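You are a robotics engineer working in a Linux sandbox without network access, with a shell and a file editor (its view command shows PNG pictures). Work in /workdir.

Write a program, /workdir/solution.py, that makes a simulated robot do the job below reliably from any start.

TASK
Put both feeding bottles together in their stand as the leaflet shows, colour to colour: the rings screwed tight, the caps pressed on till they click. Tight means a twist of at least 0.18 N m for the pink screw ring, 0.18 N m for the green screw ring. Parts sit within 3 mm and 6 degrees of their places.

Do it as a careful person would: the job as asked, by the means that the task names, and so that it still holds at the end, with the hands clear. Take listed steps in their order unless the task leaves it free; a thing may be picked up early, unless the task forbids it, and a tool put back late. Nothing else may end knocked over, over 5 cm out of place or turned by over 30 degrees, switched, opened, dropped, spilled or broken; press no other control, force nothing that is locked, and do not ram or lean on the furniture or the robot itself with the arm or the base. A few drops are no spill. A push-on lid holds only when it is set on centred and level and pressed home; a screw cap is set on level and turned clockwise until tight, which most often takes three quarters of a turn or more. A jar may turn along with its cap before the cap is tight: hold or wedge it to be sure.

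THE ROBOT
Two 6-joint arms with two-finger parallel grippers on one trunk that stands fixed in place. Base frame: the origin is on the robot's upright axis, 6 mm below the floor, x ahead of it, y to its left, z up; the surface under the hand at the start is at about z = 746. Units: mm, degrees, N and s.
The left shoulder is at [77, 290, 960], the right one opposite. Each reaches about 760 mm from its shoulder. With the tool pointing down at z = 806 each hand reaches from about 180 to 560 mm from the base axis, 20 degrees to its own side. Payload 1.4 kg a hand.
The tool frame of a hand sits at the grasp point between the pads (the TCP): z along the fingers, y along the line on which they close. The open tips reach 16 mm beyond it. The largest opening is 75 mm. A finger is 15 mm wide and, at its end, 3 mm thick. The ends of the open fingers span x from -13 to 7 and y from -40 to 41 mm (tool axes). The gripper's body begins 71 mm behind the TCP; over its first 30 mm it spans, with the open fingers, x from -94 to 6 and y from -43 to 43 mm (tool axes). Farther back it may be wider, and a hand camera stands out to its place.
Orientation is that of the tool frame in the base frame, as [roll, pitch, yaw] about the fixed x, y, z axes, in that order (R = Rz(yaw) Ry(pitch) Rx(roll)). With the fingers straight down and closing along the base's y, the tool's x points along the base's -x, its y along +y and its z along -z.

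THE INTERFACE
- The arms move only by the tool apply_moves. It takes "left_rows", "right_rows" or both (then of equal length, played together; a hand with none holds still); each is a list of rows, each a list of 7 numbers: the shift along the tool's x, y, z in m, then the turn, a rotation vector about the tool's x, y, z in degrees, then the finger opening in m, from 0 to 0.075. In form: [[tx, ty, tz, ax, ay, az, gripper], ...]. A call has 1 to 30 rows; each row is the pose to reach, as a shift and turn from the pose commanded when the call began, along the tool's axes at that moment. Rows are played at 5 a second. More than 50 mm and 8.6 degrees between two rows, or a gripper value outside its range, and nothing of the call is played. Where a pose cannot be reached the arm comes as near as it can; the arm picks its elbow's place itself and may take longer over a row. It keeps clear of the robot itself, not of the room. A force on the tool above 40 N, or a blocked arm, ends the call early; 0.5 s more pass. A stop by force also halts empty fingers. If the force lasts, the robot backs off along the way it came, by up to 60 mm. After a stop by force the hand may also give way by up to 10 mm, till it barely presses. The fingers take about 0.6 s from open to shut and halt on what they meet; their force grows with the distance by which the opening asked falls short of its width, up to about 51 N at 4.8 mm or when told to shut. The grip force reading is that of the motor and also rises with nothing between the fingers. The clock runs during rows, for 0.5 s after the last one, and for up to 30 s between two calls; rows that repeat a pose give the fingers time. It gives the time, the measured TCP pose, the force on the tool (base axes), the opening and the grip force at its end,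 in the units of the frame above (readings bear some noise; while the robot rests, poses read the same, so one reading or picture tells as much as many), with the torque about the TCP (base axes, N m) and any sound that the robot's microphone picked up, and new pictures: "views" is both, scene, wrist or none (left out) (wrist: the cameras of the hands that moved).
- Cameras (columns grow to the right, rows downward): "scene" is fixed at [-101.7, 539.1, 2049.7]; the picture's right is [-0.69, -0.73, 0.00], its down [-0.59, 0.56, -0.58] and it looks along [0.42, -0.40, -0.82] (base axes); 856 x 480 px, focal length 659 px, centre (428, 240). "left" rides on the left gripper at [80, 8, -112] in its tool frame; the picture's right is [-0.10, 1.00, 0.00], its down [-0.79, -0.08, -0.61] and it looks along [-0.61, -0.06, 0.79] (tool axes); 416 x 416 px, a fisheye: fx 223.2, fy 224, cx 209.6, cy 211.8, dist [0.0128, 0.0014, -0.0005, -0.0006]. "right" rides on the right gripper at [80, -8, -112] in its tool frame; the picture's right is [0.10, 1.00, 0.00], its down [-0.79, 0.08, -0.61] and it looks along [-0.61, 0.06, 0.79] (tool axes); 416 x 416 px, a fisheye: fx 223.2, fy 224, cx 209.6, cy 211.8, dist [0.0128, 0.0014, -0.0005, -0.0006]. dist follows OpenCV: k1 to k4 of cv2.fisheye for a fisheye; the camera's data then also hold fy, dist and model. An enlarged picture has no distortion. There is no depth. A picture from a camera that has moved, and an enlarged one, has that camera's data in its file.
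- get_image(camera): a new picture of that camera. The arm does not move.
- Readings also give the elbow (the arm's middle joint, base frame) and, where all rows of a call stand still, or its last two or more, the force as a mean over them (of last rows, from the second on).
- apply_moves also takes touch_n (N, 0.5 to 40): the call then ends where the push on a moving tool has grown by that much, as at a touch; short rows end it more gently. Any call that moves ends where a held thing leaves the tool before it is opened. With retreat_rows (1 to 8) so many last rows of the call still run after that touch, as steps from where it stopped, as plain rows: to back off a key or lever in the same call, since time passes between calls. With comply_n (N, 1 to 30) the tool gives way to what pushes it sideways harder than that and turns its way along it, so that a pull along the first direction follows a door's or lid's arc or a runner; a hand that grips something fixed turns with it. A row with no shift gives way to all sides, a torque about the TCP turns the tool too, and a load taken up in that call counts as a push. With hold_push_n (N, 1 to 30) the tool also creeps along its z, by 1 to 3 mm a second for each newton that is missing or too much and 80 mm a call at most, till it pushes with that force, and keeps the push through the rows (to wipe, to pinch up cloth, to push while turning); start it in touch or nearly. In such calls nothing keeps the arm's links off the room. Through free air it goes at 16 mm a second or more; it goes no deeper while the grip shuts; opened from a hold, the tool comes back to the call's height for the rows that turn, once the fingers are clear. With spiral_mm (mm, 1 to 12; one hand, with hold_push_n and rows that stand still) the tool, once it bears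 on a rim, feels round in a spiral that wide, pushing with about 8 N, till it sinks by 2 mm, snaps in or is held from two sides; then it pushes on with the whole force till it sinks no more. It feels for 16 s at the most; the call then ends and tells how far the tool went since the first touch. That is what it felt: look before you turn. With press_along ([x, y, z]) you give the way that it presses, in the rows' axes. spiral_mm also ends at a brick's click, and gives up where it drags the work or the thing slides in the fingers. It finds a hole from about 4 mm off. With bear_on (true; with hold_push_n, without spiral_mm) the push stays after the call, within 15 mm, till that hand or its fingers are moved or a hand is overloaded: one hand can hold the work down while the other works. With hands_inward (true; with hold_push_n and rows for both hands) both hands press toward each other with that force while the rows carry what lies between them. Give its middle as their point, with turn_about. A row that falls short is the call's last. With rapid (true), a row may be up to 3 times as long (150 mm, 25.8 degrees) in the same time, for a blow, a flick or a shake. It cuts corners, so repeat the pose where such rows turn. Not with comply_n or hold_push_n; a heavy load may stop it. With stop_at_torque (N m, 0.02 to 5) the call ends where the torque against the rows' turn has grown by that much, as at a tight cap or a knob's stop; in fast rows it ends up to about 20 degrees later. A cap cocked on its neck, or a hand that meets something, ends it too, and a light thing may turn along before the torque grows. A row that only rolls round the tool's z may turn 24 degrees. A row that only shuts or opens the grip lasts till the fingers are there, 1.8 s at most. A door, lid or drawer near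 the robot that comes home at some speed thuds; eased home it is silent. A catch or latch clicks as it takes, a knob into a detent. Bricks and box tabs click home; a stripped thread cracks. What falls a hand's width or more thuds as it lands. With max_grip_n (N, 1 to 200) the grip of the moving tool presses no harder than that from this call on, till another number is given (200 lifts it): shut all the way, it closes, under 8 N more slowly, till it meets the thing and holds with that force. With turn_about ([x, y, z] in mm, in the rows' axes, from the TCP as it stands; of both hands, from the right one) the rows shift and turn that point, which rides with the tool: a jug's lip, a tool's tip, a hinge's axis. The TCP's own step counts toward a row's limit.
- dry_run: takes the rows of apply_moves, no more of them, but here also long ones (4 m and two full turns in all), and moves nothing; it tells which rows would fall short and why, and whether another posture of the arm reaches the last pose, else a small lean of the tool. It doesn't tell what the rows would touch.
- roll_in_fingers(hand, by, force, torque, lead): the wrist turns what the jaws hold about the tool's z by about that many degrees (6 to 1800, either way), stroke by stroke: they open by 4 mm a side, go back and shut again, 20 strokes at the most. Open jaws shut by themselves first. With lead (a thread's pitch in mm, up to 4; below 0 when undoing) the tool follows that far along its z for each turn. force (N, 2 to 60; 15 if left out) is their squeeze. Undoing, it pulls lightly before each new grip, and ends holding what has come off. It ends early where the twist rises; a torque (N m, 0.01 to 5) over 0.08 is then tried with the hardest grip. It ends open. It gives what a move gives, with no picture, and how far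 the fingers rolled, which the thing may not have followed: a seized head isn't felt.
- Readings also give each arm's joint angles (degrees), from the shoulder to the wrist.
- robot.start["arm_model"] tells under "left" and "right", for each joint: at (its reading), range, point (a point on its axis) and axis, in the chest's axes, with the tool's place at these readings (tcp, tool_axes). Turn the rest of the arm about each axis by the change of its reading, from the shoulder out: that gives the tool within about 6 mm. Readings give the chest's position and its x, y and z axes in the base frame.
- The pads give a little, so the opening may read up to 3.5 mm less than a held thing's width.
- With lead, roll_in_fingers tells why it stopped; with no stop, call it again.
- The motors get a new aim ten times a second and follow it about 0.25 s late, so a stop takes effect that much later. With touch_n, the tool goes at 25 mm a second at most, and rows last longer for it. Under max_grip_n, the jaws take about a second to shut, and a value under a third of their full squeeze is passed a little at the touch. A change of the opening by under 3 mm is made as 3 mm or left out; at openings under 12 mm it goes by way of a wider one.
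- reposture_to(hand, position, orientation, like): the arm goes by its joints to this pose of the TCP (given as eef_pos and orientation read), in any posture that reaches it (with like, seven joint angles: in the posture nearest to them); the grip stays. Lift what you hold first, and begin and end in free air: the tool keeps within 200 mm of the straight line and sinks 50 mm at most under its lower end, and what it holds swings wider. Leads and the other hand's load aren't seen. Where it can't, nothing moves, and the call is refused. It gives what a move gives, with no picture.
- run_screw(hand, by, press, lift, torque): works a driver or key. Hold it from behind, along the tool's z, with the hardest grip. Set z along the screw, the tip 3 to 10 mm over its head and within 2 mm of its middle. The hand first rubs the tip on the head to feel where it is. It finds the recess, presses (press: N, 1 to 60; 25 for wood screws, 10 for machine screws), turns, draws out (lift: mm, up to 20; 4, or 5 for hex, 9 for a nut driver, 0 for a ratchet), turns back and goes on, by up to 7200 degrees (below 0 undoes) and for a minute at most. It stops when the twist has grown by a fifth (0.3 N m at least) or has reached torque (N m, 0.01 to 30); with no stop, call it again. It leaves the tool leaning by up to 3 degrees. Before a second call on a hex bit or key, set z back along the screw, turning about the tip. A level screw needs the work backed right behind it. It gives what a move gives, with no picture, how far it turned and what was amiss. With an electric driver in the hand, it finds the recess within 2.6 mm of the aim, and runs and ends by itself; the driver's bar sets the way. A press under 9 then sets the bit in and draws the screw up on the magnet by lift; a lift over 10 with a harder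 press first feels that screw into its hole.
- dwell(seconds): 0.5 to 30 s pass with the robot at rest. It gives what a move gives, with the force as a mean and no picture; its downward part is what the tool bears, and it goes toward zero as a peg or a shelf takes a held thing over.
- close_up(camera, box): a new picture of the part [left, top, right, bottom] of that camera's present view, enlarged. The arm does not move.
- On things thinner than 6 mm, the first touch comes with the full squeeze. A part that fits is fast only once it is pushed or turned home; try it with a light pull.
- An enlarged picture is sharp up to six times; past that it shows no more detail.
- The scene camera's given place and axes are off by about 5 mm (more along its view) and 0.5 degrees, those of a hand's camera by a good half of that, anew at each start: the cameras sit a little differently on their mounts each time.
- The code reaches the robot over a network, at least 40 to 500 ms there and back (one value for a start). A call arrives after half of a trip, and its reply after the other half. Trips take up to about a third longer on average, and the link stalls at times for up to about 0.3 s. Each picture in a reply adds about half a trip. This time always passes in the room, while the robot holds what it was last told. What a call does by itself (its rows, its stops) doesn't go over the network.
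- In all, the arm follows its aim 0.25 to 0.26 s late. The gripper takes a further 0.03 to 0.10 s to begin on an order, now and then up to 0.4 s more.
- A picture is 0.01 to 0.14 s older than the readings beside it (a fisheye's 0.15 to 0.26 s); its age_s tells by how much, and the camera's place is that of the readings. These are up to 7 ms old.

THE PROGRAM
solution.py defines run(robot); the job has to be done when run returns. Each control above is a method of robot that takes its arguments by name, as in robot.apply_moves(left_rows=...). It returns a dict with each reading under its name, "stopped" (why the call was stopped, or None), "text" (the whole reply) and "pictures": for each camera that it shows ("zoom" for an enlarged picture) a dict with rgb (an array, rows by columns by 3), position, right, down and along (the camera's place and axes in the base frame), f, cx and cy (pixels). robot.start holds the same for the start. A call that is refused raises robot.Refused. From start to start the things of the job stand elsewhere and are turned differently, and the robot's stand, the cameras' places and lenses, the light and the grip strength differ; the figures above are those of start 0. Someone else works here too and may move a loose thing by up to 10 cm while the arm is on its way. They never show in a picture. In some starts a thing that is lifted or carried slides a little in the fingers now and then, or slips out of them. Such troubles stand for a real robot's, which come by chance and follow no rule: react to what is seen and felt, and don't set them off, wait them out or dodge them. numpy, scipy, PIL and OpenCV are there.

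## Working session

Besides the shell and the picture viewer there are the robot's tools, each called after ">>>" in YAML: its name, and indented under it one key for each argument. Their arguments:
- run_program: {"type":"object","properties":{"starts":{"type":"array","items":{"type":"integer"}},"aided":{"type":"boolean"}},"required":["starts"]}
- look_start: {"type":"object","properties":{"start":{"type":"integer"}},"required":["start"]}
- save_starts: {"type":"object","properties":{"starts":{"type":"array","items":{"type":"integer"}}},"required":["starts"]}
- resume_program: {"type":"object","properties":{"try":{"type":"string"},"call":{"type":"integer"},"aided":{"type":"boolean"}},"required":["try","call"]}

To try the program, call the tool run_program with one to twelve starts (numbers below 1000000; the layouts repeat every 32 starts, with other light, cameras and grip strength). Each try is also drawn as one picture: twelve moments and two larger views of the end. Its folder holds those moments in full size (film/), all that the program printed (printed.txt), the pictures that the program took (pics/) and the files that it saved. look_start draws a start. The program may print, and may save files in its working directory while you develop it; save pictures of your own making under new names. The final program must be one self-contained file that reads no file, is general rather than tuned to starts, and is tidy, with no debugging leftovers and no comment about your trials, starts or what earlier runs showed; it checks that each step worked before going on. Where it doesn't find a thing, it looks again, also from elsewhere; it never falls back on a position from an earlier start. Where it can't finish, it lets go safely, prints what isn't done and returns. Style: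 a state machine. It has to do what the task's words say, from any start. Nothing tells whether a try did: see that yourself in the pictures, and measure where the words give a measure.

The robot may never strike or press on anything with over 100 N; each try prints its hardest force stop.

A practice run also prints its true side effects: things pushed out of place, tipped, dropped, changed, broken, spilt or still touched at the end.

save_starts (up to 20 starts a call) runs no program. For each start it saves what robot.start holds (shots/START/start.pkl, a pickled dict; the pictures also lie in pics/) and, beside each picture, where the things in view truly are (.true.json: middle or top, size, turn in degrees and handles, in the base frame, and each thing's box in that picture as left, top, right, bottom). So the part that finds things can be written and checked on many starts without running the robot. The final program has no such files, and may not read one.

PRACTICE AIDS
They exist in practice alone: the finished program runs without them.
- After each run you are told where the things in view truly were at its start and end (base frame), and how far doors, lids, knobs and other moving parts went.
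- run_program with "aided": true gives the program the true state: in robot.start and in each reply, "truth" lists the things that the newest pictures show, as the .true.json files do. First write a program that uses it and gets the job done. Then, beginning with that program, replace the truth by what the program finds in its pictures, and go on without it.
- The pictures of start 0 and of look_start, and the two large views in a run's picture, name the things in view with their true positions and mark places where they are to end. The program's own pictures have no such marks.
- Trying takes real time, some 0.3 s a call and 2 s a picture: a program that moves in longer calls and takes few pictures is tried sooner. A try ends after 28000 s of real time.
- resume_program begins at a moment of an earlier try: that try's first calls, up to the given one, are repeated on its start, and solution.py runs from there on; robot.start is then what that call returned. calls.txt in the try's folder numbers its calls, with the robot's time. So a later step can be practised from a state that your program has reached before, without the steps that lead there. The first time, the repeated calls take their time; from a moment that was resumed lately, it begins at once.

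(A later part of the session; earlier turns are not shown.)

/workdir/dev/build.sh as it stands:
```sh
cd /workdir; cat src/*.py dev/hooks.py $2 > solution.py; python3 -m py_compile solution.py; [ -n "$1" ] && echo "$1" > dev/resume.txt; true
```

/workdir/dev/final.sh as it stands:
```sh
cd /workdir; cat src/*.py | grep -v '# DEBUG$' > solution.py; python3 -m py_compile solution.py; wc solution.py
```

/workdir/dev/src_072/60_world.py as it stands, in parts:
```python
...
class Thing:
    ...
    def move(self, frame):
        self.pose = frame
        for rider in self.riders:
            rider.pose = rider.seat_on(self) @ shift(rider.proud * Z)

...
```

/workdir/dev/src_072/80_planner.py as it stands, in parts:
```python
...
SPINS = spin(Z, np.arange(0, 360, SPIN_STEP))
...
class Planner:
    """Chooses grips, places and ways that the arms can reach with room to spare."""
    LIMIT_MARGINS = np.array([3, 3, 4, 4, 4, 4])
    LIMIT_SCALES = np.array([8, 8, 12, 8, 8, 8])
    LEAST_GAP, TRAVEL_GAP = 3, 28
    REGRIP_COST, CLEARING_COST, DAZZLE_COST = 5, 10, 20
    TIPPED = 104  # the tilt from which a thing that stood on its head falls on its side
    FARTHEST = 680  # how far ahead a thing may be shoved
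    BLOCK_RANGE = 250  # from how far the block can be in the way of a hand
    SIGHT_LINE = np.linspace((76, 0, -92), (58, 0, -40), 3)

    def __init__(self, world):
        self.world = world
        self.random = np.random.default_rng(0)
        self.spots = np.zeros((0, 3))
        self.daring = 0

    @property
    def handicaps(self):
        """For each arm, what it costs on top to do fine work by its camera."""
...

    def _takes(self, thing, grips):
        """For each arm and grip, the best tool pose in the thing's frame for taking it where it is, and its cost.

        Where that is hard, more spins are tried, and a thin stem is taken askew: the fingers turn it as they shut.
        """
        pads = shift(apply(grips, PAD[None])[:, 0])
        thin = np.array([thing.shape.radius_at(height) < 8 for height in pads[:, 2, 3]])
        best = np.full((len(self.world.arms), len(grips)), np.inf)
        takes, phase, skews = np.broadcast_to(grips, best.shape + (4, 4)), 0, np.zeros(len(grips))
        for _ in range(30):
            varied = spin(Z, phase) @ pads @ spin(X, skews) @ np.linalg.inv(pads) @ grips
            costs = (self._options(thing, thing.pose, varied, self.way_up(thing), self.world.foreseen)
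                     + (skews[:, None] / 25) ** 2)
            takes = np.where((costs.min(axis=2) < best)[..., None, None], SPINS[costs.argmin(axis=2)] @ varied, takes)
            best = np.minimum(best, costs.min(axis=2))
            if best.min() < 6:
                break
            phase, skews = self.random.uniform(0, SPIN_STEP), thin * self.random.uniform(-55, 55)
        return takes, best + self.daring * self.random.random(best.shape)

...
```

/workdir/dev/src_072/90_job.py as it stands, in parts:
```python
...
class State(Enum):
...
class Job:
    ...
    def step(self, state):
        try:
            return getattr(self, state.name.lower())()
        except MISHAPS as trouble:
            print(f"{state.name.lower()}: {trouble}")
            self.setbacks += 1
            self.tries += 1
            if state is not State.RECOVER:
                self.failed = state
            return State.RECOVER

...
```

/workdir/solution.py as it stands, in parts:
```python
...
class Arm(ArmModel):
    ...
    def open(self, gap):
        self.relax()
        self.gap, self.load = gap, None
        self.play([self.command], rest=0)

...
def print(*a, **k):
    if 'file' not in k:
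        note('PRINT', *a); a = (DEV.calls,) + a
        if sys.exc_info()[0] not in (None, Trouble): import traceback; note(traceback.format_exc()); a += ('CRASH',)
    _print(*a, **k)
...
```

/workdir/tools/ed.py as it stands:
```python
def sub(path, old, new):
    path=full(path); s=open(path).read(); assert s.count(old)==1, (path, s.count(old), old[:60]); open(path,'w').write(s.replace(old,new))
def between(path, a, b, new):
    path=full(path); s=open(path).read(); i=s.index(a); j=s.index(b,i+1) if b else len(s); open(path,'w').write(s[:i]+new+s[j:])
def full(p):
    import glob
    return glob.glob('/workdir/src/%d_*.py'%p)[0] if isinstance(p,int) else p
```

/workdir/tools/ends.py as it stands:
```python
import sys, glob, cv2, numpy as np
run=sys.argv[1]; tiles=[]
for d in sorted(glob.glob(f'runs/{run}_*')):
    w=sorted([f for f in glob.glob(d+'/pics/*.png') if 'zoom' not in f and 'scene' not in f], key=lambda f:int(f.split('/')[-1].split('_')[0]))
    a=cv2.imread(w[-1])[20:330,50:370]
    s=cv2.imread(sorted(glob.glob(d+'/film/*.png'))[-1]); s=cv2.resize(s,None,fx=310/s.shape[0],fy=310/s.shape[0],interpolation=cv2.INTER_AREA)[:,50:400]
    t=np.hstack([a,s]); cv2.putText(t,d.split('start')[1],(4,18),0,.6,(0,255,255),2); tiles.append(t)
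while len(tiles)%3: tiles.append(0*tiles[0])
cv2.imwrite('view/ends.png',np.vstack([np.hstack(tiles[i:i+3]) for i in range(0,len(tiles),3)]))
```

```bash
cd /workdir && cp dev/final_072.py solution.py; awk '$1>=165 && $1<=280' runs/073_start1105/log.txt | grep -v "cand\|leaflet" | cut -c1-250 | head -130
```

```text
165    saw r pink bottle 0.86 1.00 s1 [389.9  78.9 802.3] 
165    in hand True amber teat 0.97 0.66 0 [-0.1 -0.5 -0.  -0.6 -1.   0.3] 
165 RELEASE
167    line [ 0.3 -0.3 -0.1  0.  -0.  -0.1] F [-0.3 -0.9 -4.7] 58.0
167 CHECK
168    saw r pink bottle 0.80 1.00 s0 [389.8  78.5 802.3] 
168    saw r amber teat 0.96 1.00 s0 [389.   78.1 891.7] 
168    find_at True amber teat ['0.96 1.00', '0.96 1.00'] [-0.8 -0.3  0.4  0.4 -0.3  0.1]
168 CHOOSE
168 PICK left amber teat to green bottle cost 11 alpha -10 h 16 [-49.  27.  42. -60.  -4.  18.] 
172    settle [ 2.9 -0.1 -0.5 -0.3 -0.3  0.1] -> [ 2.9 -0.1 -0.5 -0.3 -0.3  0.1] 0
173    saw l amber teat 1.00 1.00 s2 [196.1 130.9 751.3] 
174    !! apply_moves ["left hand out of reach, approached as far as the arm can: row 4 (row 4: the arm would meet the robot's body; short by 8.0 mm and 0.0 degrees)"]
174 PRINT pick: the left arm fell short
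174 RECOVER
176    line [-1.8  0.3  0.2  0.2  0.2 -0.2] F [-1.3 -0.1 -4. ] 58.3
176 CHOOSE
176 PICK left amber teat to green bottle cost 11 alpha -10 h 16 [-49.  27.  42. -60.  -4.  18.] 
177    settle [-1.6  0.  -0.1  0.1  0.2 -0.3] -> [-1.6  0.  -0.1  0.1  0.2 -0.3] 0
178    saw l amber teat 1.00 1.00 s2 [196.5 131.  751.3] 
179    !! apply_moves ["left hand out of reach, approached as far as the arm can: row 4 (row 4: the arm would meet the robot's body; short by 12.0 mm and 0.0 degrees)"]
179 PRINT pick: the left arm fell short
179 RECOVER
181    line [-3.1  0.2 -1.1  0.4  0.4 -0.4] F [-1.9 -1.  -4. ] 58.3
181 CHOOSE
181 PICK left amber teat to green bottle cost 13 alpha -10 h 16 [-49.  27.  42. -60.  -4.  18.] 
182    settle [-3.   0.  -1.4  0.4  0.4 -0.4] -> [-3.   0.  -1.4  0.4  0.4 -0.4] 0
183    saw l amber teat 1.00 1.00 s2 [197.1 131.1 751.3] 
184    !! apply_moves ["left hand out of reach, approached as far as the arm can: row 3 (row 3: the arm would meet the robot's body; short by 9.0 mm and 0.0 degrees)"]
184 PRINT pick: the left arm fell short
184 RECOVER
186    line [-2.3  0.3 -1.2  0.4  0.5 -0.3] F [-2.  -0.3 -4.5] 58.3
186 CHOOSE
186 PICK left amber teat to green bottle cost 12 alpha -10 h 16 [-49.  27.  42. -60.  -4.  18.] 
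187    settle [-2.3  0.5 -1.3  0.4  0.5 -0.3] -> [-2.3  0.5 -1.3  0.4  0.5 -0.3] 0
188    saw l amber teat 1.00 1.00 s1 [197.1 130.9 751.3] 
189    !! apply_moves ["left hand out of reach, approached as far as the arm can: row 3 (row 3: the arm would meet the robot's body; short by 9.0 mm and 0.0 degrees)"]
189 PRINT pick: the left arm fell short
189 RECOVER
191    line [-2.8  0.3 -1.1  0.4  0.5 -0.3] F [-1.4 -0.6 -4.2] 58.3
191 CHOOSE
191 PICK left amber teat to green bottle cost 12 alpha -10 h 16 [-49.  27.  42. -60.  -4.  18.] 
192    settle [-2.8  0.3 -1.2  0.4  0.5 -0.3] -> [-2.8  0.3 -1.2  0.4  0.5 -0.3] 0
193    saw l amber teat 1.00 1.00 s1 [197.  130.9 751.3] 
194    !! apply_moves ["left hand out of reach, approached as far as the arm can: row 3 (row 3: the arm would meet the robot's body; short by 12.0 mm and 0.0 degrees)"]
194 PRINT pick: the left arm fell short
194 RECOVER
196    line [-2.3 -0.3 -0.5  0.3  0.4 -0.4] F [-1.  -1.1 -4. ] 58.3
196 CHOOSE
196 PICK left amber teat to green bottle cost 14 alpha -30 h 16 [-25.  34.  46. -61. -25.  51.] 
198    settle [-1.4  2.   0.1  0.3  0.4  0.2] -> [-1.4  2.   0.1  0.3  0.4  0.2] 0
199    saw l amber teat 1.00 1.00 s3 [197.5 130.1 751.7] 
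200    line [ 0.  -0.3  0.3 -0.   0.1  0.5] F [1.3 1.2 3.2] 58.3
201    saw l amber teat 1.00 1.00 s2 [197.7 130.2 751.7] 
202    settle [-1.1 -0.3  2.4 -0.   0.3  0.5] -> [ 0.2 -0.8 -0.4 -0.2 -0.1  0.4] 1
203    shut 22.6
203 LIFT
204    line [-2.5 -0.1 -1.7  0.2  0.6 -0.4] F [-1.4 -1.8 -4.7] 20.1
204 CARRY
207    in hand True amber teat 0.92 0.52 0 [ 0.5 -0.9 -0.5 -0.5 -0.8  1.4] 
208    settle [ 4.  -1.6 -0.4  0.3 -1.6 -1.6] -> [ 0.7  0.7 -3.   0.5  0.1 -0.4] 1
208 ALIGN
209    line [ 0.1 -0.1  0.7 -0.2  0.   0.2] F [-0.2  0.2  2.8] 20.1
210    miss green bottle 0.00 0.00
210    miss green bottle 0.00 0.00
210    in hand True amber teat 0.98 0.53 0 [ 0.1 -0.1  0.2 -0.   0.6  0. ] 
214    settle [ 0.3 -0.2  7.6 -0.8  0.   0.2] -> [-0.7  0.2 -0.5 -0.   0.1 -0.2] 4
214 LOWER
217    settle [-0.7  0.2  9.5 -0.   0.1 -0.2] -> [ 1.5 -1.3  5.4 -0.5 -0.5 -0.6] 3
217 ALIGN
218    line [-0.4  1.4 -3.5  0.2  0.7  0.1] F [-0.1 -0.4 -5.3] 20.1
219    miss green bottle 0.00 0.00
219    miss green bottle 0.00 0.00
219    in hand True amber teat 0.98 0.52 0 [-0.1  0.1  0.  -0.  -0.1  0. ] 
225    settle [-0.6  1.5  3.4  0.3  0.7  0. ] -> [-0.6 -0.3 -0.5 -0.1  0.4 -0.4] 6
225 LOWER
228    settle [-0.6 -0.3  9.5 -0.1  0.4 -0.4] -> [ 0.3 -1.5  5.3 -0.6  0.2 -0.8] 3
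228 ALIGN
229    line [-2.1 -0.8 -4.3  0.3  0.8 -0.2] F [ 1.5 -0.2 -4.5] 20.8
230    miss green bottle 0.00 0.00
230    miss green bottle 0.00 0.00
230    in hand True amber teat 0.97 0.53 0 [-0.1 -0.3 -0.1  0.1 -0.3 -0. ] 
233    settle [-1.8 -0.7  2.7  0.5  0.8 -0.1] -> [ 0.   0.  -0.8 -0.   0.2 -0.8] 3
233 LOWER
236    settle [ 0.   0.   9.2 -0.   0.2 -0.8] -> [ 1.1 -1.9  5.2 -1.   0.2 -1.1] 3
236 ALIGN
237    line [ 0.2  0.8 -1.8 -0.2  0.4  0.2] F [ 2.5  0.8 -3.5] 20.8
238    miss green bottle 0.00 0.00
238    miss green bottle 0.00 0.00
238    in hand True amber teat 0.92 0.52 0 [-0.   0.1 -0.1  0.  -0.1 -0.1] 
242    settle [ 0.1  0.9  5.2 -0.1  0.4  0.3] -> [-0.7 -0.1 -0.6 -0.2  0.3 -0.7] 4
242 LOWER
245    settle [-0.7 -0.1  9.4 -0.2  0.3 -0.7] -> [-0.1 -1.3  4.8 -0.7  0.4 -1. ] 3
245 ALIGN
246    line [-0.6 -0.4 -2.8  0.1  0.4  0. ] F [ 9.9 -0.8 -0.9] 20.8
247    miss green bottle 0.00 0.00
247    miss green bottle 0.00 0.00
247    in hand True amber teat 0.91 0.51 0 [-0.1 -0.  -0.1  0.1 -0.2 -0.2] 
252    settle [-0.6 -0.4  4.3  0.4  0.4  0.3] -> [ 0.2  0.4 -0.2  0.2 -0.1 -0.5] 5
252 LOWER
255    settle [ 0.2  0.4  9.8  0.2 -0.1 -0.5] -> [ 0.6 -1.8  5.2 -0.6  0.1 -1. ] 3
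255 ALIGN
256    line [ 1.8  0.7  0.1 -0.3 -0.2  0.2] F [ 6.3  1.1 -2.2] 20.8
257    miss green bottle 0.00 0.00
257    miss green bottle 0.00 0.00
257    in hand True amber teat 0.98 0.52 0 [ 0.1 -0.2 -0.   0.1  0.2 -0.2] 
259    settle [ 2.   0.7  7.2 -0.4 -0.2  0.4] -> [ 0.1 -0.4  0.1 -0.1  0.3 -0.4] 2
259 LOWER
262    settle [ 0.1 -0.4 10.1 -0.1  0.3 -0.4] -> [ 0.5 -1.7  4.7 -0.5  0.1 -1.1] 3
262 ALIGN
263    line [-3.  -3.5 -3.5  0.1  0.6 -0.4] F [-0.1 -1.9 -5.5] 20.8
264    miss green bottle 0.00 0.00
264    miss green bottle 0.00 0.00
264    in hand True amber teat 0.93 0.52 1 [ 0.1 -0.1 -0.1 -0.  -0.2  0.1] 
268    settle [-2.9 -3.5  3.7  0.2  0.6 -0.4] -> [-0.5  0.1 -0.3  0.1  0.4 -0.4] 4
268 LOWER
271    settle [-0.5  0.1  9.7  0.1  0.4 -0.4] -> [ 0.1 -1.4  5.  -0.6  0.3 -1.1] 3
271 PRINT lower: the amber teat does not go down into its place
271 RECOVER
273    line [-0.7  0.5 -2.6  0.   0.5  0.3] F [ 0.   1.7 -4.4] 20.8
273 CARRY
275    in hand True amber teat 0.92 0.51 0 [-0.1  0.4  0.   0.   0.1 -0.2] 
275    settle [-1.1 -0.1 -2.7  0.1  0.6  0.9] -> [-1.1 -0.1 -2.7  0.1  0.6  0.9] 0
275 ALIGN
276    line [ 0.8 -0.9  0.1 -0.  -0.4 -0.2] F [-0.4 -0.4  2.7] 20.8
277    miss green bottle 0.00 0.00
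277    miss green bottle 0.00 0.00
277    in hand True amber teat 0.92 0.52 0 [ 0.1 -0.1 -0.   0.1  0.2 -0.2] 
279    settle [ 0.9 -0.9  7.1 -0.2 -0.4 -0. ] -> [-0.   0.2 -1.6  0.3  0.4 -0.4] 2
279 LOWER
```

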